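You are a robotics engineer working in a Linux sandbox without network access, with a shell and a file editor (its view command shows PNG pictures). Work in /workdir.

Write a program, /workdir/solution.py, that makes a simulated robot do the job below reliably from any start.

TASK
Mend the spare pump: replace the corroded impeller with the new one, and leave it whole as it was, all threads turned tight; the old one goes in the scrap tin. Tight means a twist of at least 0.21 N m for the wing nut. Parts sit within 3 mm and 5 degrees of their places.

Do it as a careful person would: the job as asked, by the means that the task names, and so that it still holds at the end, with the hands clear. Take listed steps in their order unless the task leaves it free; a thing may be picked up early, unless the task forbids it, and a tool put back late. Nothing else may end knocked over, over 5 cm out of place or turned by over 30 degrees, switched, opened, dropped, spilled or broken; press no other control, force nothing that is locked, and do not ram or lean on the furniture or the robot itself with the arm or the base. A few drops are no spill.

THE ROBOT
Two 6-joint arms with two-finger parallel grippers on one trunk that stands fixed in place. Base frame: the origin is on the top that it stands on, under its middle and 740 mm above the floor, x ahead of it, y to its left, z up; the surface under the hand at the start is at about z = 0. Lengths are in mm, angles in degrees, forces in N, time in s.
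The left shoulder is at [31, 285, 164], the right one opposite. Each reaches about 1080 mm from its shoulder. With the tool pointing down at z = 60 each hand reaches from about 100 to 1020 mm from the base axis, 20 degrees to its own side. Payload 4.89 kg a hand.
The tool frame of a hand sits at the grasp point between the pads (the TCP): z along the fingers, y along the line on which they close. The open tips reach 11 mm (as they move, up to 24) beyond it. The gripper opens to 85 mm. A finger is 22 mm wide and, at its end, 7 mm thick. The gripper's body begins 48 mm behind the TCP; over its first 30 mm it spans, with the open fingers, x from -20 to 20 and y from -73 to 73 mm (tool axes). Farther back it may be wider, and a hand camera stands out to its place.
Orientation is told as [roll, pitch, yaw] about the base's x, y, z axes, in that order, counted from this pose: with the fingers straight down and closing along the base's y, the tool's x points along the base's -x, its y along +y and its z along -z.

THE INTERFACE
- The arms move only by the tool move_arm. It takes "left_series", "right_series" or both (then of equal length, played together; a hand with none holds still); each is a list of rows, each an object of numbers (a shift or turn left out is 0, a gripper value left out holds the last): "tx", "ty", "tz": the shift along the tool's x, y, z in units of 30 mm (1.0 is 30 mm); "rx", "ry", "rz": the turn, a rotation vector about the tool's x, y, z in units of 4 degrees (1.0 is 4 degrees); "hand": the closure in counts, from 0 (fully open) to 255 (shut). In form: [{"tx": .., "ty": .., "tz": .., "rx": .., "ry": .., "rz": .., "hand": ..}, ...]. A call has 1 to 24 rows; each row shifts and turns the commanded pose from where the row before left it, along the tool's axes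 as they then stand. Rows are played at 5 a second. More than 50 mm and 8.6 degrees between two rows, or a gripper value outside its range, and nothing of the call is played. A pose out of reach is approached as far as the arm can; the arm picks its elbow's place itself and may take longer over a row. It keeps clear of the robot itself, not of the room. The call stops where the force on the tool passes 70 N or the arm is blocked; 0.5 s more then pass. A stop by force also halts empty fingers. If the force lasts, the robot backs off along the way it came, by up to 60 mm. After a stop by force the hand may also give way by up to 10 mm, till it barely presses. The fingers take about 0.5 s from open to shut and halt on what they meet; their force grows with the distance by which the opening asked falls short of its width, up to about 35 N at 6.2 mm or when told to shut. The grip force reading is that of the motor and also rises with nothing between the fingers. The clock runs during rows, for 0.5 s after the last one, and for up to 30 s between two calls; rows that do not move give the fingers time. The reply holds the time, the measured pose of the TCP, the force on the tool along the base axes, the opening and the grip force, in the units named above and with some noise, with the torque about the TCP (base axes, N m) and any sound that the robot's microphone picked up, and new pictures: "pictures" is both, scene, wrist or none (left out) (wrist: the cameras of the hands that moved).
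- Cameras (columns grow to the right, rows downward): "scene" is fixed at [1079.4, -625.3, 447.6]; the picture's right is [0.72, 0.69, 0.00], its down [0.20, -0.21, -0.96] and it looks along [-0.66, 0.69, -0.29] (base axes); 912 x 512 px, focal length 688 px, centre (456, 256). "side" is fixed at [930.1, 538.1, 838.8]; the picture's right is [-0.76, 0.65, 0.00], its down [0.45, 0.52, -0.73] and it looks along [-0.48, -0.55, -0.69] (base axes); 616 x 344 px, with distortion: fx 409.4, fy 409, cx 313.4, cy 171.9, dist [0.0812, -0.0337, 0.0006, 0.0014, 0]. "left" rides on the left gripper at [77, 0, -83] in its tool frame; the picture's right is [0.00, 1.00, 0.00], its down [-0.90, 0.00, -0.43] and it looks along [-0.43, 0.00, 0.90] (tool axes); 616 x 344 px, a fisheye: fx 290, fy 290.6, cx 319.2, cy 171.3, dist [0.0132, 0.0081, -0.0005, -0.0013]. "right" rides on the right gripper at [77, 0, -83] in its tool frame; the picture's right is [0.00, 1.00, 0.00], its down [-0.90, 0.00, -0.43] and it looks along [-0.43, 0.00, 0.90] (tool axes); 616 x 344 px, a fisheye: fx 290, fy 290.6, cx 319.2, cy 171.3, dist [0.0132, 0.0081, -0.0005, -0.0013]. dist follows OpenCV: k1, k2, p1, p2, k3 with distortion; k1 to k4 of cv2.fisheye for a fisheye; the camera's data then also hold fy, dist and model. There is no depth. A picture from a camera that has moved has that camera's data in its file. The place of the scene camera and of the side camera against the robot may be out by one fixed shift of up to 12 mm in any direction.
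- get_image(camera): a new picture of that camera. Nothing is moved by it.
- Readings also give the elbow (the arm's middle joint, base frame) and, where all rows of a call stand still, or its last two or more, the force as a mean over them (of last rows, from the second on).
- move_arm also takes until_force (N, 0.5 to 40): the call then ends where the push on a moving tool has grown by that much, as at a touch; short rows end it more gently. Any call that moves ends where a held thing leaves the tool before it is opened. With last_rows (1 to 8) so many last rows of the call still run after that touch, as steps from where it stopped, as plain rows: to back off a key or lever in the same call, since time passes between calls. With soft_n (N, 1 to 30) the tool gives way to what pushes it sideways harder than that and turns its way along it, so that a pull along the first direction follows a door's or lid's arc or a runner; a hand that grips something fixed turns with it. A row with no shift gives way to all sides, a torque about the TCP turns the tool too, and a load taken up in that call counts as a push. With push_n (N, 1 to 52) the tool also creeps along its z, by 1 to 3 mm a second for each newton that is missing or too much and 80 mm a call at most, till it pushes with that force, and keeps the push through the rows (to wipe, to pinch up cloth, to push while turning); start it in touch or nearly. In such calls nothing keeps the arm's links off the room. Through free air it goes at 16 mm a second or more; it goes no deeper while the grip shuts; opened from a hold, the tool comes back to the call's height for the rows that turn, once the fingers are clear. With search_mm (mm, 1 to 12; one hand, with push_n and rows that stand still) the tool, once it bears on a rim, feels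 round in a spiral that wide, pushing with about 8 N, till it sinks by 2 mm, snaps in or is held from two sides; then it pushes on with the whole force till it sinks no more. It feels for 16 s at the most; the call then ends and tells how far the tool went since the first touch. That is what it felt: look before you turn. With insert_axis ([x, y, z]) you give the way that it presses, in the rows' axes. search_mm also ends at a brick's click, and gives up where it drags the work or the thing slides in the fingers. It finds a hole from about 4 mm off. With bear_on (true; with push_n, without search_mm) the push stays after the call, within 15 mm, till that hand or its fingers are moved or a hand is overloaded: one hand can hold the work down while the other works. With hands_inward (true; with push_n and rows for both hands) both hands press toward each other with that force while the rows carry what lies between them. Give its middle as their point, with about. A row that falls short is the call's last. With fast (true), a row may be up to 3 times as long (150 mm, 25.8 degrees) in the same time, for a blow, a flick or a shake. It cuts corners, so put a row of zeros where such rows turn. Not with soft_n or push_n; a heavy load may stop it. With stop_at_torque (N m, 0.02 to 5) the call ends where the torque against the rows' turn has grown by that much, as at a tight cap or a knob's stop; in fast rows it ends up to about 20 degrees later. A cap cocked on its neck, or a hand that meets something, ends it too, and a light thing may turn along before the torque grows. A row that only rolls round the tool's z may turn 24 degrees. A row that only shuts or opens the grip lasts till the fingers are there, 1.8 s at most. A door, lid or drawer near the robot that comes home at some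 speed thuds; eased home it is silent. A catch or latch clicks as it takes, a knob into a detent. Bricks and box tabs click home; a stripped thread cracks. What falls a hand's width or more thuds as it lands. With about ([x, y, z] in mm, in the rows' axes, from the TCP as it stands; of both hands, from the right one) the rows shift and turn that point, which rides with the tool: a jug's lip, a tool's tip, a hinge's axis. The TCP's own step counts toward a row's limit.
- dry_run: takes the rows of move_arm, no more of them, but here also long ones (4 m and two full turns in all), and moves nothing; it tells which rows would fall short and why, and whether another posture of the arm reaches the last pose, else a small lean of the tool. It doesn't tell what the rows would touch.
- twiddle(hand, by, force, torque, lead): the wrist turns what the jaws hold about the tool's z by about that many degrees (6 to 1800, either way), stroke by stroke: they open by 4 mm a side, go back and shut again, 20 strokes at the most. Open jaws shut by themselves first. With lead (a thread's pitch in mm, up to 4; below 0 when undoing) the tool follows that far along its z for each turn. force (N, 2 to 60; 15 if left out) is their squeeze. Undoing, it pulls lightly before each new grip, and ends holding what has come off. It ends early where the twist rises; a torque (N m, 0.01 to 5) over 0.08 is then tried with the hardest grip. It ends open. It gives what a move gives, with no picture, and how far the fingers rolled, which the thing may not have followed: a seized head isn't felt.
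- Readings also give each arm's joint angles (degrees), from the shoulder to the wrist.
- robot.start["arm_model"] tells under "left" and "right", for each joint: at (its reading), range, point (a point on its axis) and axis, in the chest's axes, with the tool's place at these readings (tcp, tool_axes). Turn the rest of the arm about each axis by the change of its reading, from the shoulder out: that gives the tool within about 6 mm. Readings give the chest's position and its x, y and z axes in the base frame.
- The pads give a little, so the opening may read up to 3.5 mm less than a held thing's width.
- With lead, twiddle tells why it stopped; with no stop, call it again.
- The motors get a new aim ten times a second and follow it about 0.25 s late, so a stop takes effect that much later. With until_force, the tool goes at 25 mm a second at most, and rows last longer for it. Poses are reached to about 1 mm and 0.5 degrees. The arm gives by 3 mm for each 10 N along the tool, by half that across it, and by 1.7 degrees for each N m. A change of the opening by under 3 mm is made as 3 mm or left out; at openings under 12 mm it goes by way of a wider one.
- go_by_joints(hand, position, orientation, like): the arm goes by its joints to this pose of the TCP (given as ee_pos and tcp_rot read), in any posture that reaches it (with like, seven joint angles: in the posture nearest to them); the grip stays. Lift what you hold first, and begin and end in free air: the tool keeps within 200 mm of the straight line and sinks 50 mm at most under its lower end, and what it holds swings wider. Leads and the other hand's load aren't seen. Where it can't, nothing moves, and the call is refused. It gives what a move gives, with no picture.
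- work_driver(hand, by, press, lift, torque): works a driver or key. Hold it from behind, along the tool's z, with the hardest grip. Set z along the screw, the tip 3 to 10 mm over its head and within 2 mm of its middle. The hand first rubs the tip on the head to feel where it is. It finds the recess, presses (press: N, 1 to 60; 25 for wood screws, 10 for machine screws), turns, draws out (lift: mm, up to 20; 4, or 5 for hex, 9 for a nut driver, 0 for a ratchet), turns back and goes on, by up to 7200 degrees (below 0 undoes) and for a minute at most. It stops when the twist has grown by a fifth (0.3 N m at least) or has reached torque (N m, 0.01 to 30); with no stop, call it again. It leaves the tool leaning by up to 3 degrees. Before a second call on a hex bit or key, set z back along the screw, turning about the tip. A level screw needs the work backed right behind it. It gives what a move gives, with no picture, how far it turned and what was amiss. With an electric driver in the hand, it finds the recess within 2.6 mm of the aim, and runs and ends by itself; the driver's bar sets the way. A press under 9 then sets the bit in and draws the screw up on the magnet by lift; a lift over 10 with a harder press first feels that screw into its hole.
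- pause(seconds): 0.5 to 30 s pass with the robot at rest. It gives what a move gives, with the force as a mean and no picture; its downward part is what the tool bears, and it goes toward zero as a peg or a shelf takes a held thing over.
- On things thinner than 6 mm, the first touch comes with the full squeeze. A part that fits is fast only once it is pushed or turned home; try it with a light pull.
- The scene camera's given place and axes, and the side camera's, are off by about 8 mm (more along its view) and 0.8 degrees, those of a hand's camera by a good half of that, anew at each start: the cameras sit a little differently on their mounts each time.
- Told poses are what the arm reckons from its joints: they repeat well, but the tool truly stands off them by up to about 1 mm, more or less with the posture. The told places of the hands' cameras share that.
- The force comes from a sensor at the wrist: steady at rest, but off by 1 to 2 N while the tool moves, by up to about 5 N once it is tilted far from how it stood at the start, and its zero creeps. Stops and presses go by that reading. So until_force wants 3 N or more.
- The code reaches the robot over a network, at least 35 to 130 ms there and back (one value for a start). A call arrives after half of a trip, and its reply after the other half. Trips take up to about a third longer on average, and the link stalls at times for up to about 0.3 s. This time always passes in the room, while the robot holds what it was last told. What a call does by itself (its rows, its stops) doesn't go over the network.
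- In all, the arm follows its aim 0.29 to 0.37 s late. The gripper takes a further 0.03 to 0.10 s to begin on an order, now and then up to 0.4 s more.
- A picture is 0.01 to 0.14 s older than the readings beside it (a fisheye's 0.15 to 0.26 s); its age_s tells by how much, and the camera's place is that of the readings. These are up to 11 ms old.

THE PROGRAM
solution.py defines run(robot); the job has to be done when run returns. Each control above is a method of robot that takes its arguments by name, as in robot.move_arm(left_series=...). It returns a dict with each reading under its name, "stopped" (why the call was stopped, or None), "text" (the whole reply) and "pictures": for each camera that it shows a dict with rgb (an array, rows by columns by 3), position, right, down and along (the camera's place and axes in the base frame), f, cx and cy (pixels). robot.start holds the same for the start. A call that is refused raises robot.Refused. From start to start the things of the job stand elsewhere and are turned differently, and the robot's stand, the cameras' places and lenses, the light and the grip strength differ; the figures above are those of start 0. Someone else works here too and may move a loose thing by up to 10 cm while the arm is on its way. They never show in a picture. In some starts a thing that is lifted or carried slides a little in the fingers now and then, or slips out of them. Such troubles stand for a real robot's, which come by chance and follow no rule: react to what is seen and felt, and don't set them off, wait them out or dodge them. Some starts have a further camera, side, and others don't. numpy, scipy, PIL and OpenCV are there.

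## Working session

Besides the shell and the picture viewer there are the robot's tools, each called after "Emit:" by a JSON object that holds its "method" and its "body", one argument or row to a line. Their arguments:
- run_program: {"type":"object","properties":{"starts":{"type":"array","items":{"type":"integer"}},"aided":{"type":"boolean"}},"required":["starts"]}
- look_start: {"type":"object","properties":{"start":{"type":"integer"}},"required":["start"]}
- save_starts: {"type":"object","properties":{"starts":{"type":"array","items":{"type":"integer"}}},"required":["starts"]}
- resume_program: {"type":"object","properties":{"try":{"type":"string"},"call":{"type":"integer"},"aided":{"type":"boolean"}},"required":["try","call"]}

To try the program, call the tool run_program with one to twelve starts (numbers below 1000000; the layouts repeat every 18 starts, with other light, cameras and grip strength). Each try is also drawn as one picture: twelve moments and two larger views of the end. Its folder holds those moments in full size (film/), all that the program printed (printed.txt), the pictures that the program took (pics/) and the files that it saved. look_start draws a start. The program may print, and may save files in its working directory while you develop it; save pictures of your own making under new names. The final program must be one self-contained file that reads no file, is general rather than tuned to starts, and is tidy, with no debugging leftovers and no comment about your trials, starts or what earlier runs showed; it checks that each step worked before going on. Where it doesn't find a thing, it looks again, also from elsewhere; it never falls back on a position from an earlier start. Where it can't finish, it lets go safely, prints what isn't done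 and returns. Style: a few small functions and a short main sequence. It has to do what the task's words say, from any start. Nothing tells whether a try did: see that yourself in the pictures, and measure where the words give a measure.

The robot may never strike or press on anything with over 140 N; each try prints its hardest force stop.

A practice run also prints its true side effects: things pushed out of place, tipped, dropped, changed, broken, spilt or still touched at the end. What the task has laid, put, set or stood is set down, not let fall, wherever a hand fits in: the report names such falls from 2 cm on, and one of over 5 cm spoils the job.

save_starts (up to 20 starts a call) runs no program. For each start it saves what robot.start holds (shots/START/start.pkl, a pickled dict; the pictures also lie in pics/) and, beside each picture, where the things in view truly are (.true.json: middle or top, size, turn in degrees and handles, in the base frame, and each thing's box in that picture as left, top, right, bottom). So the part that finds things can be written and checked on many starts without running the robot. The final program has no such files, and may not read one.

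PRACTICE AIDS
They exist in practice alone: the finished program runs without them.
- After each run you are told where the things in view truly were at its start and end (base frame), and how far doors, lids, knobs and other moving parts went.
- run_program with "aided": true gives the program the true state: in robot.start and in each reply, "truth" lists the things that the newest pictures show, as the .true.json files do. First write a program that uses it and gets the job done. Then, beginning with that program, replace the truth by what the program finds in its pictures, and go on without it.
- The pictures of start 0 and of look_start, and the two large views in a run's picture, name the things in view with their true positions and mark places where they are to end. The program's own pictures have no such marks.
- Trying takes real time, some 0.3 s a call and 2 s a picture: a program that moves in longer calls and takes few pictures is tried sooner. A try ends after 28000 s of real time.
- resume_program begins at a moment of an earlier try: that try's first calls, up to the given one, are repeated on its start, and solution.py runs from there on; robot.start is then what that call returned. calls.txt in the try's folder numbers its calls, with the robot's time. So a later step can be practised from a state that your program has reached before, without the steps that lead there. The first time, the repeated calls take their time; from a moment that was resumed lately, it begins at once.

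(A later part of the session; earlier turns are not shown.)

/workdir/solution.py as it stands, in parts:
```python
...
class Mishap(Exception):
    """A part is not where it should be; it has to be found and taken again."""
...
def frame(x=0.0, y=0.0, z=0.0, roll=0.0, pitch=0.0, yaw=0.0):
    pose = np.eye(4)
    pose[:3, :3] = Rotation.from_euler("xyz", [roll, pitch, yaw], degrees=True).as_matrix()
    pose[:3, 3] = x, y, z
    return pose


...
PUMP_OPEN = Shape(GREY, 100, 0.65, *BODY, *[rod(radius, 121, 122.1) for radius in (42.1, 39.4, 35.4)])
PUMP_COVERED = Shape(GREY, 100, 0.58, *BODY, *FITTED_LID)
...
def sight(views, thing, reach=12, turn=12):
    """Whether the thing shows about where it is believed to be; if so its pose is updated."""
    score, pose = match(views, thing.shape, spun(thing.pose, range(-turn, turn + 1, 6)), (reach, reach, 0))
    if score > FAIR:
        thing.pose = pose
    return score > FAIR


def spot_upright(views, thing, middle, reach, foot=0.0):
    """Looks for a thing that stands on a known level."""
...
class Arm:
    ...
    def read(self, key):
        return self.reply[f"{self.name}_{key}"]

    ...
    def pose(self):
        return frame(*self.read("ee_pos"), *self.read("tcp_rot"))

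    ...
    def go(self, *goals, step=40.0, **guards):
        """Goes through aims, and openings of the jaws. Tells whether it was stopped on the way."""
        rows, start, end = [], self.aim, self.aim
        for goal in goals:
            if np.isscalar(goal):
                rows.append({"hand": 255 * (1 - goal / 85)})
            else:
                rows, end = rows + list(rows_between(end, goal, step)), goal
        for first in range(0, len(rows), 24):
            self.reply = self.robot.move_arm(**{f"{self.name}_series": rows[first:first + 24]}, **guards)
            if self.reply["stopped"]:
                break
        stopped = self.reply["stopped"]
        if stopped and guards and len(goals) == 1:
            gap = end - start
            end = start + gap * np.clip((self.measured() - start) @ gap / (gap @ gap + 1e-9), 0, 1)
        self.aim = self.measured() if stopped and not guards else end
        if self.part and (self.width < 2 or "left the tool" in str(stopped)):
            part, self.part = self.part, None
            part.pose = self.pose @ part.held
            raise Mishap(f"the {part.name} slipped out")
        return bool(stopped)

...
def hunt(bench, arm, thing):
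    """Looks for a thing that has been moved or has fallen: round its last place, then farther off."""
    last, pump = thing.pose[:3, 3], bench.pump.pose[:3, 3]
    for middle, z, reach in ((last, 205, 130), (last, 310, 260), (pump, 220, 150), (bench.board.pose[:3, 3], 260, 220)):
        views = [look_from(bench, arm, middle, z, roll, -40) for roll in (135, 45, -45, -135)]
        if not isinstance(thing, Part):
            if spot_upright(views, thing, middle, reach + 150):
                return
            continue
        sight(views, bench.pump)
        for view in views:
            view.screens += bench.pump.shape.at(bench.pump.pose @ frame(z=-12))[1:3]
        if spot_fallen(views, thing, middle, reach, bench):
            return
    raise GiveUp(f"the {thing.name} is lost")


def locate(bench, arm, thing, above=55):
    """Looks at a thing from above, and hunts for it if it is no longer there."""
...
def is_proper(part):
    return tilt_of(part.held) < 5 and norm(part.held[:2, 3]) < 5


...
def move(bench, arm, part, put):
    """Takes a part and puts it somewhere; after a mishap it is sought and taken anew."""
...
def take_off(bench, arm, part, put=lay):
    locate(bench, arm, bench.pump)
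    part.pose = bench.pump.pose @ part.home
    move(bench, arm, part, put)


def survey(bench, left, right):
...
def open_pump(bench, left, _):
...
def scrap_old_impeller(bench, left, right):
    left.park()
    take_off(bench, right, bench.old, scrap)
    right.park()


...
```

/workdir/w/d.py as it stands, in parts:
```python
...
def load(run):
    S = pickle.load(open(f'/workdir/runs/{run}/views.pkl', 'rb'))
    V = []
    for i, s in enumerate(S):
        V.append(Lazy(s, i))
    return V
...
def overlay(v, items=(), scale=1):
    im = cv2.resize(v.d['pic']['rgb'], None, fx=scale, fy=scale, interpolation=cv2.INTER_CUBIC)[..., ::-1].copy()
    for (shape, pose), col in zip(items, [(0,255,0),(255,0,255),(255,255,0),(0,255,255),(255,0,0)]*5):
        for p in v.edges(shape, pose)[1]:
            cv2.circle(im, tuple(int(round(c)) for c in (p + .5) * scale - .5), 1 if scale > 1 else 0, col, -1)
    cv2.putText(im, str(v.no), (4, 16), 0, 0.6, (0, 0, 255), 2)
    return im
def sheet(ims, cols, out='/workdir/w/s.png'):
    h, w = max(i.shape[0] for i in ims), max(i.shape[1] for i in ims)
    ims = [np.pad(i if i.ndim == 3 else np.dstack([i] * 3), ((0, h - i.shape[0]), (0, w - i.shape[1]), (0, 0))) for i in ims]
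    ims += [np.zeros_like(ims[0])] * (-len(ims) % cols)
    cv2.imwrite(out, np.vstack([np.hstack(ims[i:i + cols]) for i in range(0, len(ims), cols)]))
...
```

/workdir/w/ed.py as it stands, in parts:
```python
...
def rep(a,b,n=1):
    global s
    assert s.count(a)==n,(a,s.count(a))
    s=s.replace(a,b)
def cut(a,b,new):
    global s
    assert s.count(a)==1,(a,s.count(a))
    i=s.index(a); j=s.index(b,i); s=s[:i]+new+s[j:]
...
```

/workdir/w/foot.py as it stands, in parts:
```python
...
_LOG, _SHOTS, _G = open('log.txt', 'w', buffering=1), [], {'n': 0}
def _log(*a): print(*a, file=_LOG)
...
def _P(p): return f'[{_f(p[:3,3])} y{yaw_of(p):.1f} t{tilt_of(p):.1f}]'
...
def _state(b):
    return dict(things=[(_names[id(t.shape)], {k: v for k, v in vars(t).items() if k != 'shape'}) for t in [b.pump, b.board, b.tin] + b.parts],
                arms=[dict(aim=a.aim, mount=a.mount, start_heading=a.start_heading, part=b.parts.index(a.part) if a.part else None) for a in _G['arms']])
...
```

```bash
cd /workdir; sed -n 680,1000p w/main.py; cat w/foot.py w/ed.py w/d.py
```

```text
    goal = aim_of(part.pose @ grip, arm.aim[5])
    arm.go(aim_of(part.pose @ grip @ frame(z=24), arm.aim[5]))
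    if arm.go(goal, step=5, until_force=6) and norm(arm.aim[:3] - goal[:3]) > 4:
        arm.let_go(opening)
        raise Mishap(f"the fingers met something over the {part.name}")


def pick(bench, arm, part, attempt):
    """Grips the part where it lies and lifts it clear; later attempts try other grips."""
    ways = [way for way, _ in zip(grips(bench, arm, part), range(1 + attempt // 2 * 3))]
    if not ways:
        raise GiveUp(f"the {part.name} lies where the hand can't take it")
    grip, opening = ways[-1]
    approach(bench, arm, part, grip, opening)
    arm.go(0)
    part.held = inv(arm.pose) @ part.pose
    part.held[1, 3] -= apply(part.held, part.shape.middle)[1]
    if arm.width < 2 or is_proper(part) and abs(arm.width - part.width) > 4:
        arm.let_go(opening)
        raise Mishap(f"the jaws did not close on the {part.name}")
    arm.part = part
    arm.go(aim_of(pose_of(arm.aim) @ frame(z=12), arm.aim[5]), step=4)
    arm.go(aim_of(pose_of(arm.aim) @ frame(z=24), arm.aim[5]), step=12)


def free_place(bench, arm, part):
    """A place on the board with room for the part and the hand.

    Places for which the upper arm stays back are preferred, as the leaflet stands in front of it.
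    """
    def radius(thing):
        return max(norm(thing.shape.points[:, :2], axis=1).max(), 24)

    grid = lattice(np.arange(-140, 141, 5), np.arange(-150, 151, 5), [0]).reshape(-1, 3)
    places = apply(bench.board.pose, grid)[:, :2]
    stretch = norm(places - arm.base, axis=1)
    advance = arm.side * OFFSET * np.sin(np.radians([arm.heading(place) for place in places])) + stretch / 4
    spare = [(np.array([140, 150]) - abs(grid[:, :2])).min(1) - 20 - radius(part) / 2.5,
             stretch - 300, norm(places, axis=1) - 250, norm(places - bench.pump.pose[:2, 3], axis=1) - 180,
             *[norm(places - other.pose[:2, 3], axis=1) - radius(other) - radius(part) - 8
               for other in bench.others(part)]]
    return places[np.argmax(15 * np.minimum(np.min(spare, axis=0), 0) - advance)]


def lower(bench, arm, place, level):
    """Sets the held part down on a level at a place, as upright as the grip allows. Tells whether it got there."""
    part = arm.part
    pitch = 0 if is_proper(part) else righting(part.held)
    yaw = arm.heading(place) + np.clip(arm.aim[5] - arm.heading(place), -150, 150)
    if pitch:
        away = place / norm(place) + (place - bench.pump.pose[:2, 3]) / norm(place - bench.pump.pose[:2, 3])
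        yaw = np.degrees(np.arctan2(away[1], away[0]))
    turn = frame(pitch=pitch, yaw=yaw)
    points = np.vstack([apply(part.held, part.shape.points), hand_points(arm.width)])
    x, y, _ = apply(turn @ part.held, part.shape.middle)
    goal = arm.aim_at(frame(place[0] - x, place[1] - y, level - apply(turn, points)[:, 2].min()) @ turn)
    travel(bench, arm, shifted(goal, 38))
    arm.go(shifted(goal, -12), step=4, until_force=3)
    return arm.aim[2] < goal[2] + 7


def lay(bench, arm, part):
    """Stands the held part on the board."""
    if not lower(bench, arm, free_place(bench, arm, part), BOARD_TOP):
        for other in bench.others(part):
            if other is not bench.old:
                locate(bench, arm, other, 90)
        lower(bench, arm, free_place(bench, arm, part), BOARD_TOP)
    arm.let_go()
    check(bench, arm, part, (*part.pose[:2, 3], BOARD_TOP))
    if tilt_of(part.pose) > 10:
        raise Mishap(f"the {part.name} does not stand upright")


def scrap(bench, arm, part):
    """Lays the held part in the tin."""
    locate(bench, arm, bench.tin, 150)
    lower(bench, arm, bench.tin.pose[:2, 3], 4)
    arm.let_go()
    check(bench, arm, part, (*part.pose[:2, 3], 4))
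    if abs(apply(inv(bench.tin.pose), part.pose[:3, 3])).max() > 50:
        raise Mishap(f"the {part.name} is not in the tin")


# Working on the pump

def has_slid(view, arm, part):
    """Whether the part no longer sits in the fingers as it was taken; a large part shows well enough to be measured."""
    believed, large = arm.pose @ part.held, part.shape.size > 40
    poses = spun(believed, range(-24, 25, 8) if part.shape is NUT else [0])
    score, pose = match([view], part.shape, poses, (8, 0, 5 * large), (3, 0.5, 3 * large, 0, 0, 8), arm.aim[5])
    if score < (FAIR if large else FAIR / 2) or norm(pose[:3, 3] - believed[:3, 3]) > 3:
        return True
    if large:
        part.held = inv(arm.pose) @ pose
    return False


def over_home(bench, arm, part, roll=0.0):
    """Brings the held part over its place on the pump and gives the hand's aim at that place."""
    def goal():
        turns = (0, 180) if part is bench.cover else range(0, 360, 5)
        poses = [pose @ inv(part.held) for pose in spun(bench.pump.pose @ part.home, turns)]
        fair = WRIST if part is bench.cover else 3
        return arm.aim_at(next(pose for pose in poses if abs(wrap(arm.roll_for(pose) - roll)) < fair), roll)

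    travel(bench, arm, shifted(goal(), 165 - part.home[2, 3]))
    view = arm.look()
    if has_slid(view, arm, part):
        refit(bench, arm, part, "slid in the fingers")
    if not sight([arm.past_load(view)], bench.pump, turn=0):
        hunt(bench, arm, bench.pump)
        raise Mishap("the pump is not where it was")
    return goal()


def offers(arm, goal, clear):
    """Lowers the held part till it touches, first at the goal and then round it; yields how far it is short."""
    for radius, angle in [(0, 0)] + [(r, np.radians(a + 20 * r)) for r in (1.3, 2.4) for a in range(0, 360, 60)]:
        aim = goal + (radius * np.cos(angle), radius * np.sin(angle), 0, 0, 0, 0)
        arm.go(shifted(aim, clear))
        arm.go(shifted(aim, -2), step=2.5, until_force=4)
        yield arm.measured()[2] - goal[2]
        arm.go(np.r_[arm.aim[:2], goal[2] + clear, arm.aim[3:]], step=8)


def confirm(bench, arm, part):
    """Lets go of a fitted part and sees that it sits in its place."""
    arm.let_go(part.opening)
    check(bench, arm, part, (bench.pump.pose @ part.home)[:3, 3])
    if not bench.is_home(part):
        raise Mishap(f"the {part.name} does not sit in its place")


def refit(bench, arm, part, why):
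    lay(bench, arm, part)
    raise Mishap(f"the {part.name} {why}")


def seat(bench, arm, part):
    """Lowers the held impeller or cover into its place."""
    goal = over_home(bench, arm, part)
    if not any(short < 2.5 for short in offers(arm, goal, 152 - part.home[2, 3])):
        refit(bench, arm, part, "won't go down")
    confirm(bench, arm, part)


def press_on(bench, arm, part):
    """Pushes the held retainer onto the shaft till it snaps home."""
    on_shaft = any(short < 4.5 for short in offers(arm, over_home(bench, arm, part), 17))
    for _ in range(16):
        if not on_shaft or arm.push > 30 or "snap" in arm.reply["text"]:
            break
        arm.go(shifted(arm.aim, -1.2))
    if "snap" not in arm.reply["text"]:
        refit(bench, arm, part, "won't snap on")
    arm.go(np.r_[arm.aim[:2], arm.measured()[2], arm.aim[3:]])
    confirm(bench, arm, part)


def thread_holds(arm, rest):
    """Whether a light pull on the held nut meets the thread."""
    for _ in range(5):
        if arm.push - rest > -3.5:
            arm.go(shifted(arm.aim, 1.5))
    return arm.push - rest <= -3.5


def unscrew(bench, arm, nut):
    """Turns the nut off in half turns; after each a light pull tells whether the thread still holds."""
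    spin = min(nut.spins, key=lambda s: abs(wrap(arm.roll_for(nut.pose @ frame(yaw=s)) + 90)))
    roll = wrap(arm.roll_for(nut.pose @ frame(yaw=spin)) + 90) - 90
    spin += np.clip(roll, -WRIST, WRIST - 180) - roll
    approach(bench, arm, nut, frame(z=nut.height, yaw=spin), nut.opening, -90)
    start, rest = arm.aim, arm.push
    for stroke in range(24):
        start = shifted(start, PITCH / 2 * (stroke > 0))
        arm.go(start, 0, shifted(start, turn=180), shifted(start, 4, 180))
        if abs(arm.width - nut.width) > 4:
            break
        if not thread_holds(arm, rest):
            nut.held, nut.threaded, arm.part = frame(z=-nut.height), False, nut
            return
        arm.go(shifted(start, PITCH / 2, 180), nut.opening, shifted(start, PITCH / 2))
    arm.let_go(nut.opening)
    raise GiveUp("a wing nut does not come off")


def snug(arm, rest):
    """Turns on in small steps and tells whether the twist rose to tight."""
    for _ in range(16):
        if arm.read("ft_torque")[2] - rest > TIGHT or arm.aim[5] - arm.heading(arm.aim) < 5 - WRIST:
            break
        arm.go(shifted(arm.aim, turn=-5))
    return arm.read("ft_torque")[2] - rest > TIGHT


def screw_on(bench, arm, nut):
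    """Starts the held nut on its stud and turns it down tight."""
    goal = over_home(bench, arm, nut, 90)
    push, twist = arm.push, arm.read("ft_torque")[2]
    for _ in offers(arm, goal, 14):
        start = arm.aim
        arm.go(shifted(start, -1), shifted(start, -1, -180))
        if thread_holds(arm, push):
            break
    else:
        refit(bench, arm, nut, "won't catch the thread")
    nut.threaded, arm.part = True, None
    for _ in range(24):
        if arm.aim[5] < goal[5] - 170:
            back = np.r_[goal[:5], arm.aim[5] + 180]
            arm.go(nut.opening, shifted(back, turn=-180), back, 0)
        if arm.go(np.r_[goal[:5], goal[5] - 180], stop_at_torque=0.25) and snug(arm, twist):
            nut.held, arm.part = frame(z=-nut.height), nut
            return confirm(bench, arm, nut)
    arm.let_go(nut.opening)
    raise GiveUp("a wing nut does not get tight")


# The job

def move(bench, arm, part, put):
    """Takes a part and puts it somewhere; after a mishap it is sought and taken anew."""
    for attempt in range(12):
        try:
            if not arm.part:
                (hunt if attempt else locate)(bench, arm, part)
                unscrew(bench, arm, part) if part.threaded else pick(bench, arm, part, attempt)
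            if is_proper(part) or put is scrap:
                return put(bench, arm, part)
            lay(bench, arm, part)
            if put is lay:
                return
        except Mishap as mishap:
            print(f"Again: {mishap}.")
    raise GiveUp(f"the {part.name} keeps getting away")


def take_off(bench, arm, part, put=lay):
    locate(bench, arm, bench.pump)
    part.pose = bench.pump.pose @ part.home
    move(bench, arm, part, put)


def survey(bench, left, right):
    views = find_pump(bench, (left, right))
    find_standing(bench, right, views[right] + calibrate(bench, right), bench.tin)
    right.park()
    seen = views[left] + calibrate(bench, left)
    find_standing(bench, left, seen, bench.new, BOARD_TOP)
    find_board(bench, left, seen)
    for nut in bench.nuts:
        nut.pose = bench.pump.pose @ nut.home


def open_pump(bench, left, _):
    for nut in bench.nuts:
        take_off(bench, left, nut)
        bench.pump.shape = PUMP_COVERED
    take_off(bench, left, bench.cover)
    bench.pump.shape = PUMP_OPEN
    take_off(bench, left, bench.retainer)


def scrap_old_impeller(bench, left, right):
    left.park()
    take_off(bench, right, bench.old, scrap)
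    right.park()


def fit_new_impeller(bench, left, _):
    move(bench, left, bench.new, seat)
    move(bench, left, bench.retainer, press_on)


def close_pump(bench, left, _):
    move(bench, left, bench.cover, seat)
    bench.pump.shape = PUMP_COVERED
    for nut in bench.nuts:
        move(bench, left, nut, screw_on)


def stand_clear(bench, arm):
    """Sets down whatever is still in the hand and parks it."""
    try:
        if arm.part is bench.old:
            lower(bench, arm, bench.tin.pose[:2, 3], 4)
        elif arm.part:
            lower(bench, arm, free_place(bench, arm, arm.part), BOARD_TOP)
        if arm.part:
            arm.let_go()
        arm.park()
    except (Mishap, GiveUp, arm.robot.Refused) as trouble:
        print(f"The {arm.name} hand may not be clear: {trouble}.")


def run(robot):
    bench, left, right = Bench(), Arm(robot, "left"), Arm(robot, "right")
    steps = [survey, open_pump, scrap_old_impeller, fit_new_impeller, close_pump]
    try:
        while steps:
            steps[0](bench, left, right)
            steps.pop(0)
        print("The pump is mended.")
    except (Mishap, GiveUp, robot.Refused) as trouble:
        print(f"Stopped: {trouble}. Not done: {', '.join(step.__name__.replace('_', ' ') for step in steps)}.")
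    for arm in (right, left):
        stand_clear(bench, arm)


# ---- development footer
import pickle as _pk, time as _tm, traceback as _tb
_LOG, _SHOTS, _G = open('log.txt', 'w', buffering=1), [], {'n': 0}
def _log(*a): print(*a, file=_LOG)
def _f(v, k=1): return ' '.join(f'{x:.{k}f}' for x in np.ravel(v))
def _P(p): return f'[{_f(p[:3,3])} y{yaw_of(p):.1f} t{tilt_of(p):.1f}]'
_names = {id(v): k for k, v in list(globals().items()) if isinstance(v, Shape)}
class _Robot:
    def __init__(s, r): s.r, s.start, s.Refused = r, r.start, r.Refused
    def __getattr__(s, k):
        def call(**kw):
            _G['n'] += 1; r = getattr(s.r, k)(**kw); _G['last'] = r
            if k == 'move_arm':
                n = 'left' if 'left_series' in kw else 'right'
                extra = [l for l in r['text'].split('\n') if 'heard' in l]
                _log(f"#{_G['n']} {r['time_s']:.0f}s {n[0]} {len(kw[n+'_series'])} p {_f(r[n+'_ee_pos'])} r {_f(r[n+'_tcp_rot'])} F {_f(r[n+'_contact_force'])} T {r[n+'_ft_torque'][2]} w {r[n+'_gripper_width']}", 'STOP ' + str(r['stopped'])[:70] if r['stopped'] else '', *extra)
            if k == 'dry_run': _log('dry', r)
            return r
        return call
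_look = Arm.look
def _look2(self):
    v = _look(self); v.hand = self.pose; v.no = len(_SHOTS); T = _G['last'].get('truth')
    _SHOTS.append(dict(pic=v.picture, hand=v.hand, width=self.width, mount=self.mount, cam=self.name, truth=T, call=_G['n']))
    _log(f"#{_G['n']} LOOK {v.no} {_f(v.hand[:3,3])}", ' | '.join(f"{t['name'].split()[-1]} {_f(t['centre'],0)} y{t['yaw']:.0f} t{t.get('tilt',0):.0f}" for t in T or [] if 'centre' in t and not t['name'].endswith(('board', 'leaflet')) and norm(np.array(t['centre'][:2]) - v.hand[:2, 3]) < (110 if not _G.get('hunt') else 400)))
    return v
Arm.look = _look2
_match = match
def match(views, shape, *a, **k):
    t = _tm.time(); s, p = _match(views, shape, *a, **k)
    _log(f"   match {_names[id(shape)]} {[v.no for v in views]} q {s:.2f} {_P(p)} {_tm.time()-t:.1f}s"); return s, p
def _wrap(name):
    fn = globals()[name]
    def w(*a, **k):
        _log(f">> {name}", *[x.name for x in a if isinstance(x, (Thing, Arm))])
        if name == 'hunt': _G['hunt'] = True
        if name in ('move', 'hunt', 'pick'): _pk.dump(_state(a[0]), open(f"state{_G['n']}.pkl", 'wb'))
        try: return fn(*a, **k)
        except Exception as e: _log(f"<< {name} {type(e).__name__}: {e}"); raise
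        finally:
            if name == 'hunt': _G['hunt'] = False
            if name == 'calibrate': _log('   mount', _f(a[1].mount, 2), _P(a[0].pump.pose))
            if name == 'pick' and a[2].held is not None: _log('   held', _P(a[2].held))
    w.__name__ = name; globals()[name] = w
def _state(b):
    return dict(things=[(_names[id(t.shape)], {k: v for k, v in vars(t).items() if k != 'shape'}) for t in [b.pump, b.board, b.tin] + b.parts],
                arms=[dict(aim=a.aim, mount=a.mount, start_heading=a.start_heading, part=b.parts.index(a.part) if a.part else None) for a in _G['arms']])
for _n in 'calibrate hunt pick lay scrap move seat press_on unscrew screw_on confirm has_slid lower'.split(): _wrap(_n)
_init = Arm.__init__
def _init2(self, *a): _init(self, *a); _G.setdefault('arms', []).append(self)
Arm.__init__ = _init2
_run = run
def run(robot):
    try: (globals().get('_trial') or _run)(_Robot(robot))
    except Exception: _log(_tb.format_exc()); print(_tb.format_exc()[-600:])
    finally:
        import resource; _log('maxrss', resource.getrusage(0).ru_maxrss // 1024, 'cpu', _tm.process_time())
        _pk.dump(_SHOTS, open('views.pkl', 'wb'))
s=open('/workdir/w/main.py').read()
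def rep(a,b,n=1):
    global s
    assert s.count(a)==n,(a,s.count(a))
    s=s.replace(a,b)
def cut(a,b,new):
    global s
    assert s.count(a)==1,(a,s.count(a))
    i=s.index(a); j=s.index(b,i); s=s[:i]+new+s[j:]
def done():
    open('/workdir/w/main.py','w').write(s)
    open('/workdir/solution.py','w').write(s+open('/workdir/w/foot.py').read())
    compile(s,'main','exec')
import sys, pickle, numpy as np, cv2
sys.path.insert(0, '/workdir/w')
import main as M
from main import *
def load(run):
    S = pickle.load(open(f'/workdir/runs/{run}/views.pkl', 'rb'))
    V = []
    for i, s in enumerate(S):
        V.append(Lazy(s, i))
    return V
class Lazy:
    def __init__(s, d, no): s.d, s.no, s._v = d, no, None
    def __getattr__(s, k):
        if s._v is None: s._v = View(s.d['pic'], s.d['hand'], s.d['width'], s.d['mount'])
        return getattr(s._v, k)
def tru(v, name):
    return [t for t in v.d['truth'] or [] if t['name'] == name]
def overlay(v, items=(), scale=1):
    im = cv2.resize(v.d['pic']['rgb'], None, fx=scale, fy=scale, interpolation=cv2.INTER_CUBIC)[..., ::-1].copy()
    for (shape, pose), col in zip(items, [(0,255,0),(255,0,255),(255,255,0),(0,255,255),(255,0,0)]*5):
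        for p in v.edges(shape, pose)[1]:
            cv2.circle(im, tuple(int(round(c)) for c in (p + .5) * scale - .5), 1 if scale > 1 else 0, col, -1)
    cv2.putText(im, str(v.no), (4, 16), 0, 0.6, (0, 0, 255), 2)
    return im
def sheet(ims, cols, out='/workdir/w/s.png'):
    h, w = max(i.shape[0] for i in ims), max(i.shape[1] for i in ims)
    ims = [np.pad(i if i.ndim == 3 else np.dstack([i] * 3), ((0, h - i.shape[0]), (0, w - i.shape[1]), (0, 0))) for i in ims]
    ims += [np.zeros_like(ims[0])] * (-len(ims) % cols)
    cv2.imwrite(out, np.vstack([np.hstack(ims[i:i + cols]) for i in range(0, len(ims), cols)]))
def zoom(v, point, items=(), half=50, scale=3):
    im = overlay(v, items, scale); c = v.project(np.array(point, float)) * scale
    im = cv2.getRectSubPix(im, (2 * half * scale, 2 * half * scale), tuple(map(float, c)))
    cv2.putText(im, str(v.no), (4, 16), 0, 0.6, (0, 0, 255), 2); return im
def f(v, k=1): return ' '.join(f'{x:.{k}f}' for x in np.ravel(v))
def P(p): return f'[{f(p[:3,3])} y{yaw_of(p):.1f} t{tilt_of(p):.1f}]'
```

```bash
cd /workdir; grep -n -B8 -A6 "left the tool" runs/019_start114/log.txt | cut -c1-230 | head -50; python3 - <<'E'
import sys; sys.path.insert(0,'w')
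from d import *
V=load('019_start114')
for t in V[25].d['truth']: print(t)
E
cat runs/019_start114/printed.txt | tail -5; ls runs | tail -30; df -h /workdir | tail -1; free -m; nproc
```

```text
159-   match COVER [23] q 0.94 [558.1 -18.0 122.0 y108.7 t0.0] 0.1s
160-#147 330s l 1 p 558.2 -17.9 181.6 r 0.1 0.0 18.9 F -1.1 0.3 0.8 T 0.02 w 60.0 
161-#148 332s l 5 p 558.5 -18.0 158.3 r 0.1 0.0 18.9 F -0.3 0.0 0.3 T 0.0 w 60.0 
162-#149 334s l 1 p 558.4 -17.9 158.4 r 0.0 0.0 18.9 F -1.3 1.1 1.1 T -0.03 w 38.0 
163-#150 335s l 3 p 558.4 -18.0 169.8 r 0.1 0.0 18.9 F -0.6 -0.2 -3.4 T -0.03 w 38.0 
164-#151 336s l 2 p 558.3 -18.0 194.0 r 0.1 -0.1 18.9 F -1.6 0.1 -2.3 T -0.01 w 38.0 
165-   held [-0.4 0.0 -36.4 y89.8 t0.0]
166->> lower left
167:#152 338s l 15 p 507.0 127.4 206.5 r -0.3 -0.3 18.8 F -1.0 -0.1 0.4 T -0.01 w 0.0 STOP stopped in row 6 (left hand): the held thing left the tool; the comman
168-<< lower Mishap: the cover slipped out
169->> hunt left cover
170-#153 343s l 16 p 524.2 91.0 205.4 r 0.0 -0.1 116.2 F -1.2 -0.5 0.4 T -0.02 w 85.1 
171-#155 LOOK 24 524.2 91.0 205.4 motor 557 -17 71 y109 t0 | impeller 554 229 19 y-75 t0 | cover 537 43 121 y110 t60 | retainer 558 -17 140 y109 t0 | nut 425 194 20 y-45 t0 | nut 419 249 20 y-73 t0 | impeller 558 -17 122 y109 t0 |
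172-#156 348s l 15 p 470.9 109.0 204.9 r -0.2 -0.1 26.4 F 0.2 -1.0 -0.6 T -0.02 w 85.1 
173-#158 LOOK 25 470.9 109.0 204.9 motor 557 -17 71 y109 t0 | impeller 554 229 19 y-75 t0 | cover 537 43 121 y110 t60 | retainer 558 -17 140 y109 t0 | nut 425 194 20 y-45 t0 | nut 419 249 20 y-73 t0 | impeller 558 -17 122 y109 t0 
{'name': 'pump motor', 'centre': [557.0, -17.0, 71.0], 'size': [150.0, 151.0, 142.0], 'yaw': 109.0, 'tilt': 0, 'foot_top_z': [0.0, 142.0]}
{'name': 'new impeller', 'centre': [554.0, 229.0, 19.0], 'size': [66.0, 66.0, 20.0], 'yaw': -75.0, 'tilt': 0, 'foot_top_z': [9.0, 29.0]}
{'name': 'pump cover', 'centre': [537.0, 43.0, 121.0], 'size': [141.0, 94.0, 32.0], 'yaw': 110.0, 'tilt': 60, 'foot_top_z': [51.0, 190.0]}
{'name': 'shaft retainer', 'centre': [558.0, -17.0, 140.0], 'size': [17.0, 17.0, 15.0], 'yaw': 109.0, 'tilt': 0, 'foot_top_z': [132.0, 147.0]}
{'name': 'wing nut', 'centre': [425.0, 194.0, 20.0], 'size': [33.0, 17.0, 22.0], 'yaw': -45.0, 'tilt': 0, 'foot_top_z': [9.0, 31.0]}
{'name': 'wing nut', 'centre': [419.0, 249.0, 20.0], 'size': [33.0, 17.0, 22.0], 'yaw': -73.0, 'tilt': 0, 'foot_top_z': [9.0, 31.0]}
{'name': 'corroded impeller', 'centre': [558.0, -17.0, 122.0], 'size': [66.0, 66.0, 20.0], 'yaw': 109.0, 'tilt': 0, 'foot_top_z': [112.0, 132.0]}
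{'name': 'spare scrap', 'top': [483.0, -210.0, 4.0], 'size': [144.0, 144.0], 'yaw': 86.0}
{'name': 'pump board', 'centre': [532.0, 319.0, 5.0], 'size': [280.0, 300.0, 9.0], 'yaw': 96.0, 'tilt': 0, 'foot_top_z': [0.0, 9.0]}
{'name': 'spare pump leaflet', 'centre': [210.0, -92.0, 133.0], 'size': [420.0, 193.0, 265.0], 'yaw': 85.0, 'tilt': 0, 'foot_top_z': [0.0, 265.0]}
{'name': 'scrap tin', 'centre': [483.0, -210.0, 16.0], 'size': [150.0, 150.0, 32.0], 'yaw': 86.0, 'tilt': 0, 'foot_top_z': [0.0, 32.0]}
Again: the cover slipped out.
Stopped: the cover is lost. Not done: open pump, scrap old impeller, fit new impeller, close pump.
015_start3
016_start0
016_start11
016_start3
017_start100
017_start101
017_start102
017_start103
017_start104
017_start105
017_start106
017_start107
017_start108
017_start109
017_start110
017_start112
018_start1
018_start11
018_start12
018_start15
018_start17
018_start2
019_start100
019_start101
019_start102
019_start106
019_start107
019_start112
019_start113
019_start114
/dev/vda        252G  3.3G   78G   5% /
               total        used        free      shared  buff/cache   available
Mem:            3984         403        3261          13         551        3581
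Swap:              0           0           0
2
```

```bash
cd /workdir; python3 - <<'E'
import sys; sys.path.insert(0,'w')
from d import *
V=load('019_start114')
sheet([overlay(V[i]) for i in (24,25,26,27,32,33)],2)
E
cat w/sm.sh w/lg.sh; grep -h "left the tool" runs/0*/calls.txt | head; ls runs/019_start114
```

```text
#!/bin/bash
for f in /workdir/runs/$1*/log.txt; do echo "== $(basename $(dirname $f)) $(grep -c 'STOP.*force on the tool changed' $f) touches"; grep -E "^<<|^>> hunt|thud|left the tool|Traceback|Error" $f | cut -c1-200 | head -${2:-12}; done
#!/bin/bash
# lg.sh run pattern nth count
awk -v p="$2" -v k="$3" '$0 ~ p {n++} n>=k' /workdir/runs/$1/log.txt | sed 's/STOP stopped in row/STOP/; s/(left hand): the//; s/(right hand): the//; s/force on the tool changed.*/F/' | cut -c1-${5:-150} | head -$4
calls.txt
film
film.png
log.txt
pics
printed.txt
solution.py
state140.pkl
state143.pkl
state152.pkl
state46.pkl
state93.pkl
views.pkl
```

View /workdir/w/s.png

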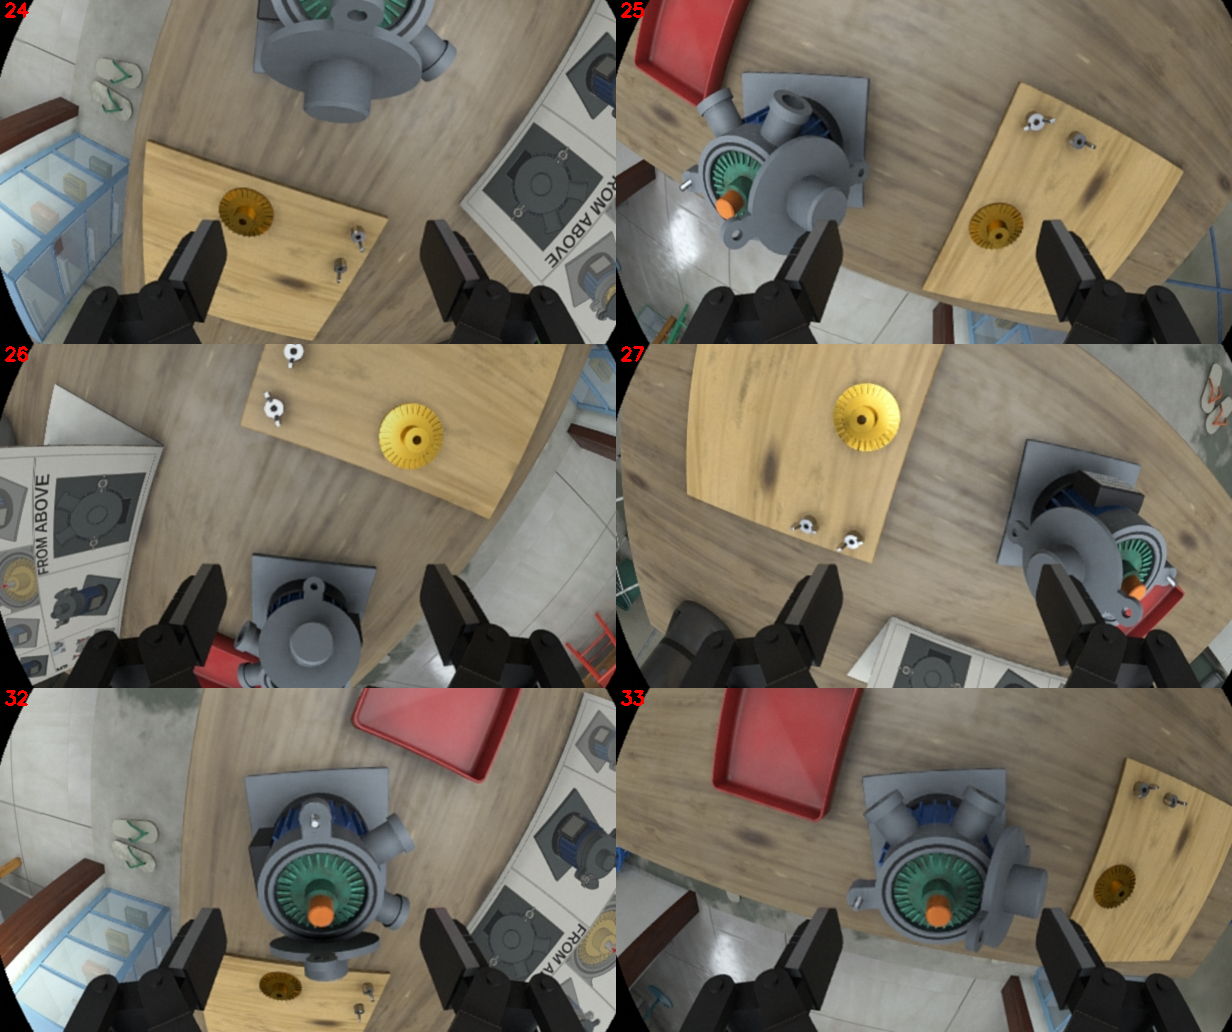

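```bash
cd /workdir/w; python3 - <<'E'
s=open('foot.py').read()
s=s.replace("""            _G['n'] += 1; r = getattr(s.r, k)(**kw); _G['last'] = r
""","""            cutoff = k == 'move_arm' and _stage(kw)
            _G['n'] += 1; r = getattr(s.r, k)(**kw); _G['last'] = r
            if cutoff: r['stopped'] = 'STAGED: the held thing left the tool'
""")
s=s.replace("class _Robot:","""_DROP = {}
def _stage(kw):
    n = 'left' if 'left_series' in kw else 'right'
    arm = next(a for a in _G['arms'] if a.name == n); rows = kw[n + '_series']
    if not arm.part or arm.part.threaded or not _DROP: _G['due'] = None; return False
    rng = _G.setdefault('rng', np.random.default_rng(int(abs(arm.robot.start['left_ee_pos'][0]) * 1000) + _DROP.get('seed', 0)))
    if _G.get('due') is None:
        done = _G.setdefault('drops', {})
        p = next((v for key, v in _DROP.items() if key in arm.part.name), 0)
        go = rng.random() < p and done.get(arm.part.name, 0) < _DROP.get('most', 2) and is_proper(arm.part)
        _G['due'] = int(rng.integers(3, 15)) if go else 10 ** 6
    if len(kw) > 1 or _G['due'] >= len(rows):
        _G['due'] -= len(rows); return False
    k = max(_G['due'], 0); rows = [dict(r) for r in rows[:k + 4]]; rows += [{'tx': 0}] * (k + 4 - len(rows)); rows = [dict(r) for r in rows]
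    rows[k]['hand'] = 255 * (1 - min(arm.width + 16, 85) / 85); rows[k + 2]['hand'] = 255
    kw[n + '_series'] = rows[:24]; _G['drops'][arm.part.name] = _G['drops'].get(arm.part.name, 0) + 1; _G['due'] = None
    _log('!! STAGED', arm.part.name); return True
class _Robot:""")
s=s.replace("if name == 'hunt': _G['hunt'] = True","if name == 'hunt': _G['hunt'] = True; _G.setdefault('hunts', []).append(dict(first=len(_SHOTS), name=a[2].name, no=([a[0].pump, a[0].board, a[0].tin] + a[0].parts).index(a[2]), state=_pk.dumps(_state(a[0]))))")
s=s.replace("if name == 'hunt': _G['hunt'] = False","if name == 'hunt': _G['hunt'] = False; _G['hunts'][-1].update(end=len(_SHOTS), pose=a[2].pose); _log('   hunted', _P(a[2].pose))")
s=s.replace("_pk.dump(_SHOTS, open('views.pkl', 'wb'))","_pk.dump(_SHOTS, open('views.pkl', 'wb')); _pk.dump(_G.get('hunts', []), open('hunts.pkl', 'wb'))")
open('foot.py','w').write(s)
e=open('ed.py').read()
e=e.replace("def done():","def done(extra=''):").replace("open('/workdir/w/foot.py').read())","open('/workdir/w/foot.py').read()+extra+'\\n')")
open('ed.py','w').write(e)
E
python3 - <<'E'
import sys; sys.path.insert(0,'/workdir/w')
from ed import *
import ed
rep('''    for middle, z, reach in ((last, 205, 130), (last, 310, 260), (pump, 220, 150), (bench.board.pose[:3, 3], 260, 220)):
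''','''    for middle, z, reach in ((last, 230, 150), (last, 330, 280), (pump, 230, 150), (bench.board.pose[:3, 3], 230, 220)):
''')
rep('''            if spot_upright(views, thing, middle, reach + 150):
''','''            if sight(views, thing) or spot_upright(views, thing, middle, reach + 150):
''')
rep('''            part.pose = self.pose @ part.held
            raise Mishap(f"the {part.name} slipped out")
''','''            back = (start - self.aim)[:2]  # the hand has gone on a little since
            part.pose = frame(*back * min(1, 70 / (norm(back) + 1))) @ self.pose @ part.held
            raise Mishap(f"the {part.name} slipped out")
''')
cut('def take_off(','def survey(','''def take_off(bench, arm, part, remains, put=lay):
    locate(bench, arm, bench.pump)
    bench.pump.shape, part.pose = remains, bench.pump.pose @ part.home
    move(bench, arm, part, put)


''')
cut('def open_pump(','def scrap_old_impeller(','''def open_pump(bench, left, _):
    for nut in bench.nuts:
        take_off(bench, left, nut, PUMP_COVERED)
    take_off(bench, left, bench.cover, PUMP_OPEN)
    take_off(bench, left, bench.retainer, PUMP_OPEN)


''')
rep("take_off(bench, right, bench.old, scrap)","take_off(bench, right, bench.old, PUMP_OPEN, scrap)")
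done("_DROP.update(nut=0.25, cover=0.5, retainer=0.5, impeller=0.6)")
E
tail -3 /workdir/solution.py
```

```text
        import resource; _log('maxrss', resource.getrusage(0).ru_maxrss // 1024, 'cpu', _tm.process_time())
        _pk.dump(_SHOTS, open('views.pkl', 'wb')); _pk.dump(_G.get('hunts', []), open('hunts.pkl', 'wb'))
_DROP.update(nut=0.25, cover=0.5, retainer=0.5, impeller=0.6)
```

Emit:
{"method": "run_program", "body": {
  "starts": [0,3,4,5,6,7,8,9],
  "aided": true
}}

```text
start 0: the program ran to its end; ended at 509 s after 234 calls; force stops 0; side effects: none; picture: runs/020_start0/film.png
truly, at the start (base frame, mm): pump motor middle [492.0, 8.0, 71.0], turned 50.0 degrees; new impeller middle [387.0, 359.0, 19.0], turned 80.0 degrees; pump cover middle [493.0, 7.0, 138.0], turned 50.0 degrees; wing nut middle [531.0, 53.0, 139.0], turned 50.0 degrees; wing nut middle [454.0, -38.0, 139.0], turned 50.0 degrees; spare scrap top [437.0, -239.0, 4.0], turned 106.0 degrees; pump board middle [461.0, 365.0, 5.0], turned 91.0 degrees; scrap tin middle [437.0, -239.0, 16.0], turned 106.0 degrees
truly, at the end (base frame, mm): pump motor middle [493.0, 7.0, 71.0], turned 49.0 degrees; new impeller middle [387.0, 359.0, 19.0], turned 80.0 degrees; pump cover middle [504.0, 276.0, 25.0], turned 50.0 degrees; shaft retainer middle [354.0, 283.0, 17.0], turned 57.0 degrees; wing nut middle [344.0, 249.0, 20.0], turned -133.0 degrees; wing nut middle [400.0, 258.0, 20.0], turned -144.0 degrees; corroded impeller middle [493.0, 7.0, 122.0], turned 50.0 degrees; spare scrap top [437.0, -239.0, 4.0], turned 106.0 degrees
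Again: the wing nut slipped out.
Again: the shaft retainer slipped out.
Again: the fingers met something over the shaft retainer.
Stopped: the left arm can't get to [339. 295.  66.]. Not done: open pump, scrap old impeller, fit new impeller, close pump.

start 3: the program ran to its end; ended at 1097 s after 478 calls; force stops 0; side effects: none; picture: runs/020_start3/film.png
truly, at the start (base frame, mm): pump motor middle [483.0, -62.0, 71.0], turned 45.0 degrees; new impeller middle [449.0, 285.0, 19.0], turned 149.0 degrees; pump cover middle [483.0, -62.0, 138.0], turned 45.0 degrees; wing nut middle [526.0, -20.0, 139.0], turned 45.0 degrees; wing nut middle [441.0, -104.0, 139.0], turned 45.0 degrees; spare scrap top [558.0, -276.0, 4.0], turned 75.0 degrees; spare pump leaflet middle [223.0, -25.0, 133.0], turned 99.0 degrees; scrap tin middle [558.0, -276.0, 16.0], turned 75.0 degrees; pump board middle [554.0, 270.0, 5.0], turned 90.0 degrees
truly, at the end (base frame, mm): pump motor middle [483.0, -62.0, 71.0], turned 45.0 degrees; new impeller middle [449.0, 284.0, 19.0], turned 159.0 degrees; pump cover middle [534.0, 185.0, 25.0], turned 45.0 degrees; shaft retainer middle [434.0, 351.0, 17.0], turned 41.0 degrees; wing nut middle [434.0, 161.0, 20.0], turned -136.0 degrees; wing nut middle [434.0, 221.0, 20.0], turned -131.0 degrees; corroded impeller middle [559.0, -276.0, 14.0], turned 25.0 degrees; spare scrap top [558.0, -276.0, 4.0], turned 75.0 degrees
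Again: the shaft retainer slipped out.
Again: the shaft retainer slipped out.
Again: the new impeller slipped out.
Again: the fingers met something over the new impeller.
Again: the fingers met something over the new impeller.
Again: the fingers met something over the new impeller.
Again: the fingers met something over the new impeller.
Again: the fingers met something over the new impeller.
Again: the fingers met something over the new impeller.
Again: the fingers met something over the new impeller.
Again: the fingers met something over the new impeller.
Again: the fingers met something over the new impeller.
Again: the fingers met something over the new impeller.
Again: the new impeller slipped out.
Stopped: the new impeller keeps getting away. Not done: fit new impeller, close pump.

start 4: the program ran to its end; ended at 845 s after 418 calls; force stops 0; side effects: none; picture: runs/020_start4/film.png
truly, at the start (base frame, mm): pump motor middle [511.0, -32.0, 71.0], turned 57.0 degrees; new impeller middle [509.0, 189.0, 19.0], turned 40.0 degrees; pump cover middle [511.0, -32.0, 138.0], turned 57.0 degrees; wing nut middle [544.0, 19.0, 139.0], turned 57.0 degrees; wing nut middle [478.0, -82.0, 139.0], turned 57.0 degrees; spare scrap top [564.0, -277.0, 4.0], turned 108.0 degrees; pump board middle [522.0, 269.0, 5.0], turned 83.0 degrees; scrap tin middle [564.0, -277.0, 16.0], turned 108.0 degrees
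truly, at the end (base frame, mm): pump motor middle [510.0, -31.0, 71.0], turned 57.0 degrees; new impeller middle [510.0, -31.0, 122.0], turned 24.0 degrees; pump cover middle [510.0, -31.0, 138.0], turned 57.0 degrees; wing nut middle [543.0, 20.0, 139.0], turned -159.0 degrees; wing nut middle [478.0, -82.0, 139.0], turned -170.0 degrees; corroded impeller middle [566.0, -277.0, 14.0], turned 33.0 degrees; spare scrap top [564.0, -277.0, 4.0], turned 108.0 degrees
Again: the cover slipped out.
Again: the cover slipped out.
The pump is mended.

start 5: the program ran to its end; ended at 920 s after 414 calls; force stops 0; side effects: none; picture: runs/020_start5/film.png
truly, at the start (base frame, mm): pump motor middle [415.0, 23.0, 71.0], turned 79.0 degrees; new impeller middle [411.0, 276.0, 19.0], turned 137.0 degrees; pump cover middle [415.0, 23.0, 138.0], turned 79.0 degrees; wing nut middle [427.0, 82.0, 139.0], turned 79.0 degrees; wing nut middle [403.0, -36.0, 139.0], turned 79.0 degrees; spare scrap top [484.0, -213.0, 4.0], turned 83.0 degrees; scrap tin middle [484.0, -213.0, 16.0], turned 83.0 degrees; pump board middle [464.0, 320.0, 5.0], turned 94.0 degrees
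truly, at the end (base frame, mm): pump motor middle [414.0, 24.0, 71.0], turned 78.0 degrees; new impeller middle [414.0, 24.0, 122.0], turned 99.0 degrees; pump cover middle [624.0, 87.0, 16.0], turned 96.0 degrees; shaft retainer middle [414.0, 24.0, 140.0], turned 28.0 degrees; wing nut middle [352.0, 202.0, 20.0], turned -105.0 degrees; wing nut middle [412.0, 207.0, 20.0], turned -105.0 degrees; corroded impeller middle [472.0, -220.0, 14.0], turned -150.0 degrees; spare scrap top [480.0, -231.0, 4.0], turned 88.0 degrees
Again: the shaft retainer slipped out.
Again: the corroded impeller slipped out.
Again: the fingers met something over the corroded impeller.
Again: the shaft retainer slipped out.
Again: the cover slipped out.
Again: the jaws did not close on the cover.
Stopped: the cover lies where the hand can't take it. Not done: close pump.

start 6: the program ran to its end; ended at 561 s after 248 calls; force stops 0; side effects: none; picture: runs/020_start6/film.png
truly, at the start (base frame, mm): pump motor middle [558.0, -17.0, 71.0], turned 109.0 degrees; new impeller middle [554.0, 229.0, 19.0], turned -75.0 degrees; pump cover middle [558.0, -17.0, 138.0], turned 109.0 degrees; wing nut middle [539.0, 40.0, 139.0], turned 109.0 degrees; wing nut middle [577.0, -74.0, 139.0], turned 109.0 degrees; spare scrap top [483.0, -210.0, 4.0], turned 86.0 degrees; scrap tin middle [483.0, -210.0, 16.0], turned 86.0 degrees; pump board middle [532.0, 319.0, 5.0], turned 96.0 degrees; spare pump leaflet middle [210.0, -92.0, 133.0], turned 85.0 degrees
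truly, at the end (base frame, mm): pump motor middle [558.0, -17.0, 71.0], turned 109.0 degrees; new impeller middle [554.0, 229.0, 19.0], turned -75.0 degrees; pump cover middle [431.0, 357.0, 25.0], turned 109.0 degrees; shaft retainer middle [484.0, 203.0, 17.0], turned 122.0 degrees; wing nut middle [425.0, 197.0, 20.0], turned -77.0 degrees; wing nut middle [417.0, 257.0, 20.0], turned -70.0 degrees; corroded impeller middle [558.0, -17.0, 122.0], turned 107.0 degrees; spare scrap top [483.0, -210.0, 4.0], turned 86.0 degrees
Again: the wing nut slipped out.
Again: the shaft retainer slipped out.
Again: the corroded impeller slipped out.
Stopped: the corroded impeller lies where the hand can't take it. Not done: scrap old impeller, fit new impeller, close pump.

start 7: the program ran to its end; ended at 752 s after 353 calls; force stops 0; side effects: none; picture: runs/020_start7/film.png
truly, at the start (base frame, mm): pump motor middle [481.0, -18.0, 71.0], turned 81.0 degrees; new impeller middle [406.0, 312.0, 19.0], turned -159.0 degrees; pump cover middle [481.0, -18.0, 138.0], turned 81.0 degrees; wing nut middle [490.0, 41.0, 139.0], turned 81.0 degrees; wing nut middle [471.0, -78.0, 139.0], turned 81.0 degrees; spare scrap top [459.0, -238.0, 4.0], turned 76.0 degrees; scrap tin middle [459.0, -238.0, 16.0], turned 76.0 degrees; spare pump leaflet middle [207.0, -5.0, 133.0], turned 86.0 degrees
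truly, at the end (base frame, mm): pump motor middle [480.0, -18.0, 71.0], turned 81.0 degrees; new impeller middle [480.0, -18.0, 122.0], turned 169.0 degrees; pump cover middle [490.0, 125.0, 25.0], turned 81.0 degrees; shaft retainer middle [480.0, -18.0, 140.0], turned 33.0 degrees; wing nut middle [392.0, 184.0, 20.0], turned -99.0 degrees; wing nut middle [400.0, 244.0, 20.0], turned -98.0 degrees; corroded impeller middle [458.0, -237.0, 14.0], turned 61.0 degrees; spare scrap top [459.0, -238.0, 4.0], turned 76.0 degrees
Again: the shaft retainer slipped out.
Again: the shaft retainer slipped out.
Again: the cover slipped out.
Again: the cover slipped out.
Stopped: the cover lies where the hand can't take it. Not done: close pump.

start 8: the program ran to its end; ended at 673 s after 292 calls; force stops 0; side effects: none; picture: runs/020_start8/film.png
truly, at the start (base frame, mm): pump motor middle [503.0, -26.0, 71.0], turned 70.0 degrees; new impeller middle [573.0, 179.0, 19.0], turned -64.0 degrees; pump cover middle [503.0, -26.0, 138.0], turned 70.0 degrees; wing nut middle [524.0, 30.0, 139.0], turned 70.0 degrees; wing nut middle [482.0, -82.0, 139.0], turned 70.0 degrees; spare scrap top [564.0, -235.0, 4.0], turned 95.0 degrees; scrap tin middle [564.0, -235.0, 16.0], turned 95.0 degrees; pump board middle [540.0, 305.0, 5.0], turned 85.0 degrees; spare pump leaflet middle [214.0, -81.0, 133.0], turned 79.0 degrees
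truly, at the end (base frame, mm): pump motor middle [502.0, -26.0, 71.0], turned 70.0 degrees; new impeller middle [573.0, 179.0, 19.0], turned -64.0 degrees; pump cover middle [518.0, 282.0, 25.0], turned 70.0 degrees; shaft retainer middle [422.0, 325.0, 17.0], turned 74.0 degrees; wing nut middle [411.0, 206.0, 20.0], turned -112.0 degrees; wing nut middle [417.0, 267.0, 20.0], turned -108.0 degrees; corroded impeller middle [502.0, -26.0, 122.0], turned 65.0 degrees; spare scrap top [564.0, -235.0, 4.0], turned 95.0 degrees
Again: the cover slipped out.
Again: the shaft retainer slipped out.
Again: the shaft retainer slipped out.
Again: the corroded impeller slipped out.
Again: the corroded impeller slipped out.
Stopped: the corroded impeller lies where the hand can't take it. Not done: scrap old impeller, fit new impeller, close pump.

start 9: the program ran to its end; ended at 542 s after 250 calls; force stops 0; side effects: none; picture: runs/020_start9/film.png
truly, at the start (base frame, mm): pump motor middle [467.0, -22.0, 71.0], turned 129.0 degrees; new impeller middle [424.0, 207.0, 19.0], turned 12.0 degrees; pump cover middle [468.0, -22.0, 138.0], turned 129.0 degrees; wing nut middle [430.0, 25.0, 139.0], turned 129.0 degrees; wing nut middle [505.0, -69.0, 139.0], turned 129.0 degrees; spare scrap top [505.0, -282.0, 4.0], turned 108.0 degrees; spare pump leaflet middle [227.0, 14.0, 133.0], turned 92.0 degrees; pump board middle [522.0, 258.0, 5.0], turned 88.0 degrees; scrap tin middle [505.0, -282.0, 16.0], turned 108.0 degrees
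truly, at the end (base frame, mm): pump motor middle [467.0, -22.0, 71.0], turned 129.0 degrees; new impeller middle [424.0, 207.0, 19.0], turned 12.0 degrees; pump cover middle [574.0, 166.0, 25.0], turned 129.0 degrees; shaft retainer middle [487.0, 228.0, 17.0], turned 125.0 degrees; wing nut middle [469.0, 159.0, 20.0], turned -51.0 degrees; wing nut middle [403.0, 273.0, 20.0], turned -51.0 degrees; corroded impeller middle [467.0, -21.0, 122.0], turned 129.0 degrees; spare scrap top [505.0, -282.0, 4.0], turned 108.0 degrees
Again: the shaft retainer slipped out.
Again: the shaft retainer slipped out.
Again: the corroded impeller slipped out.
Stopped: the corroded impeller lies where the hand can't take it. Not done: scrap old impeller, fit new impeller, close pump.
```

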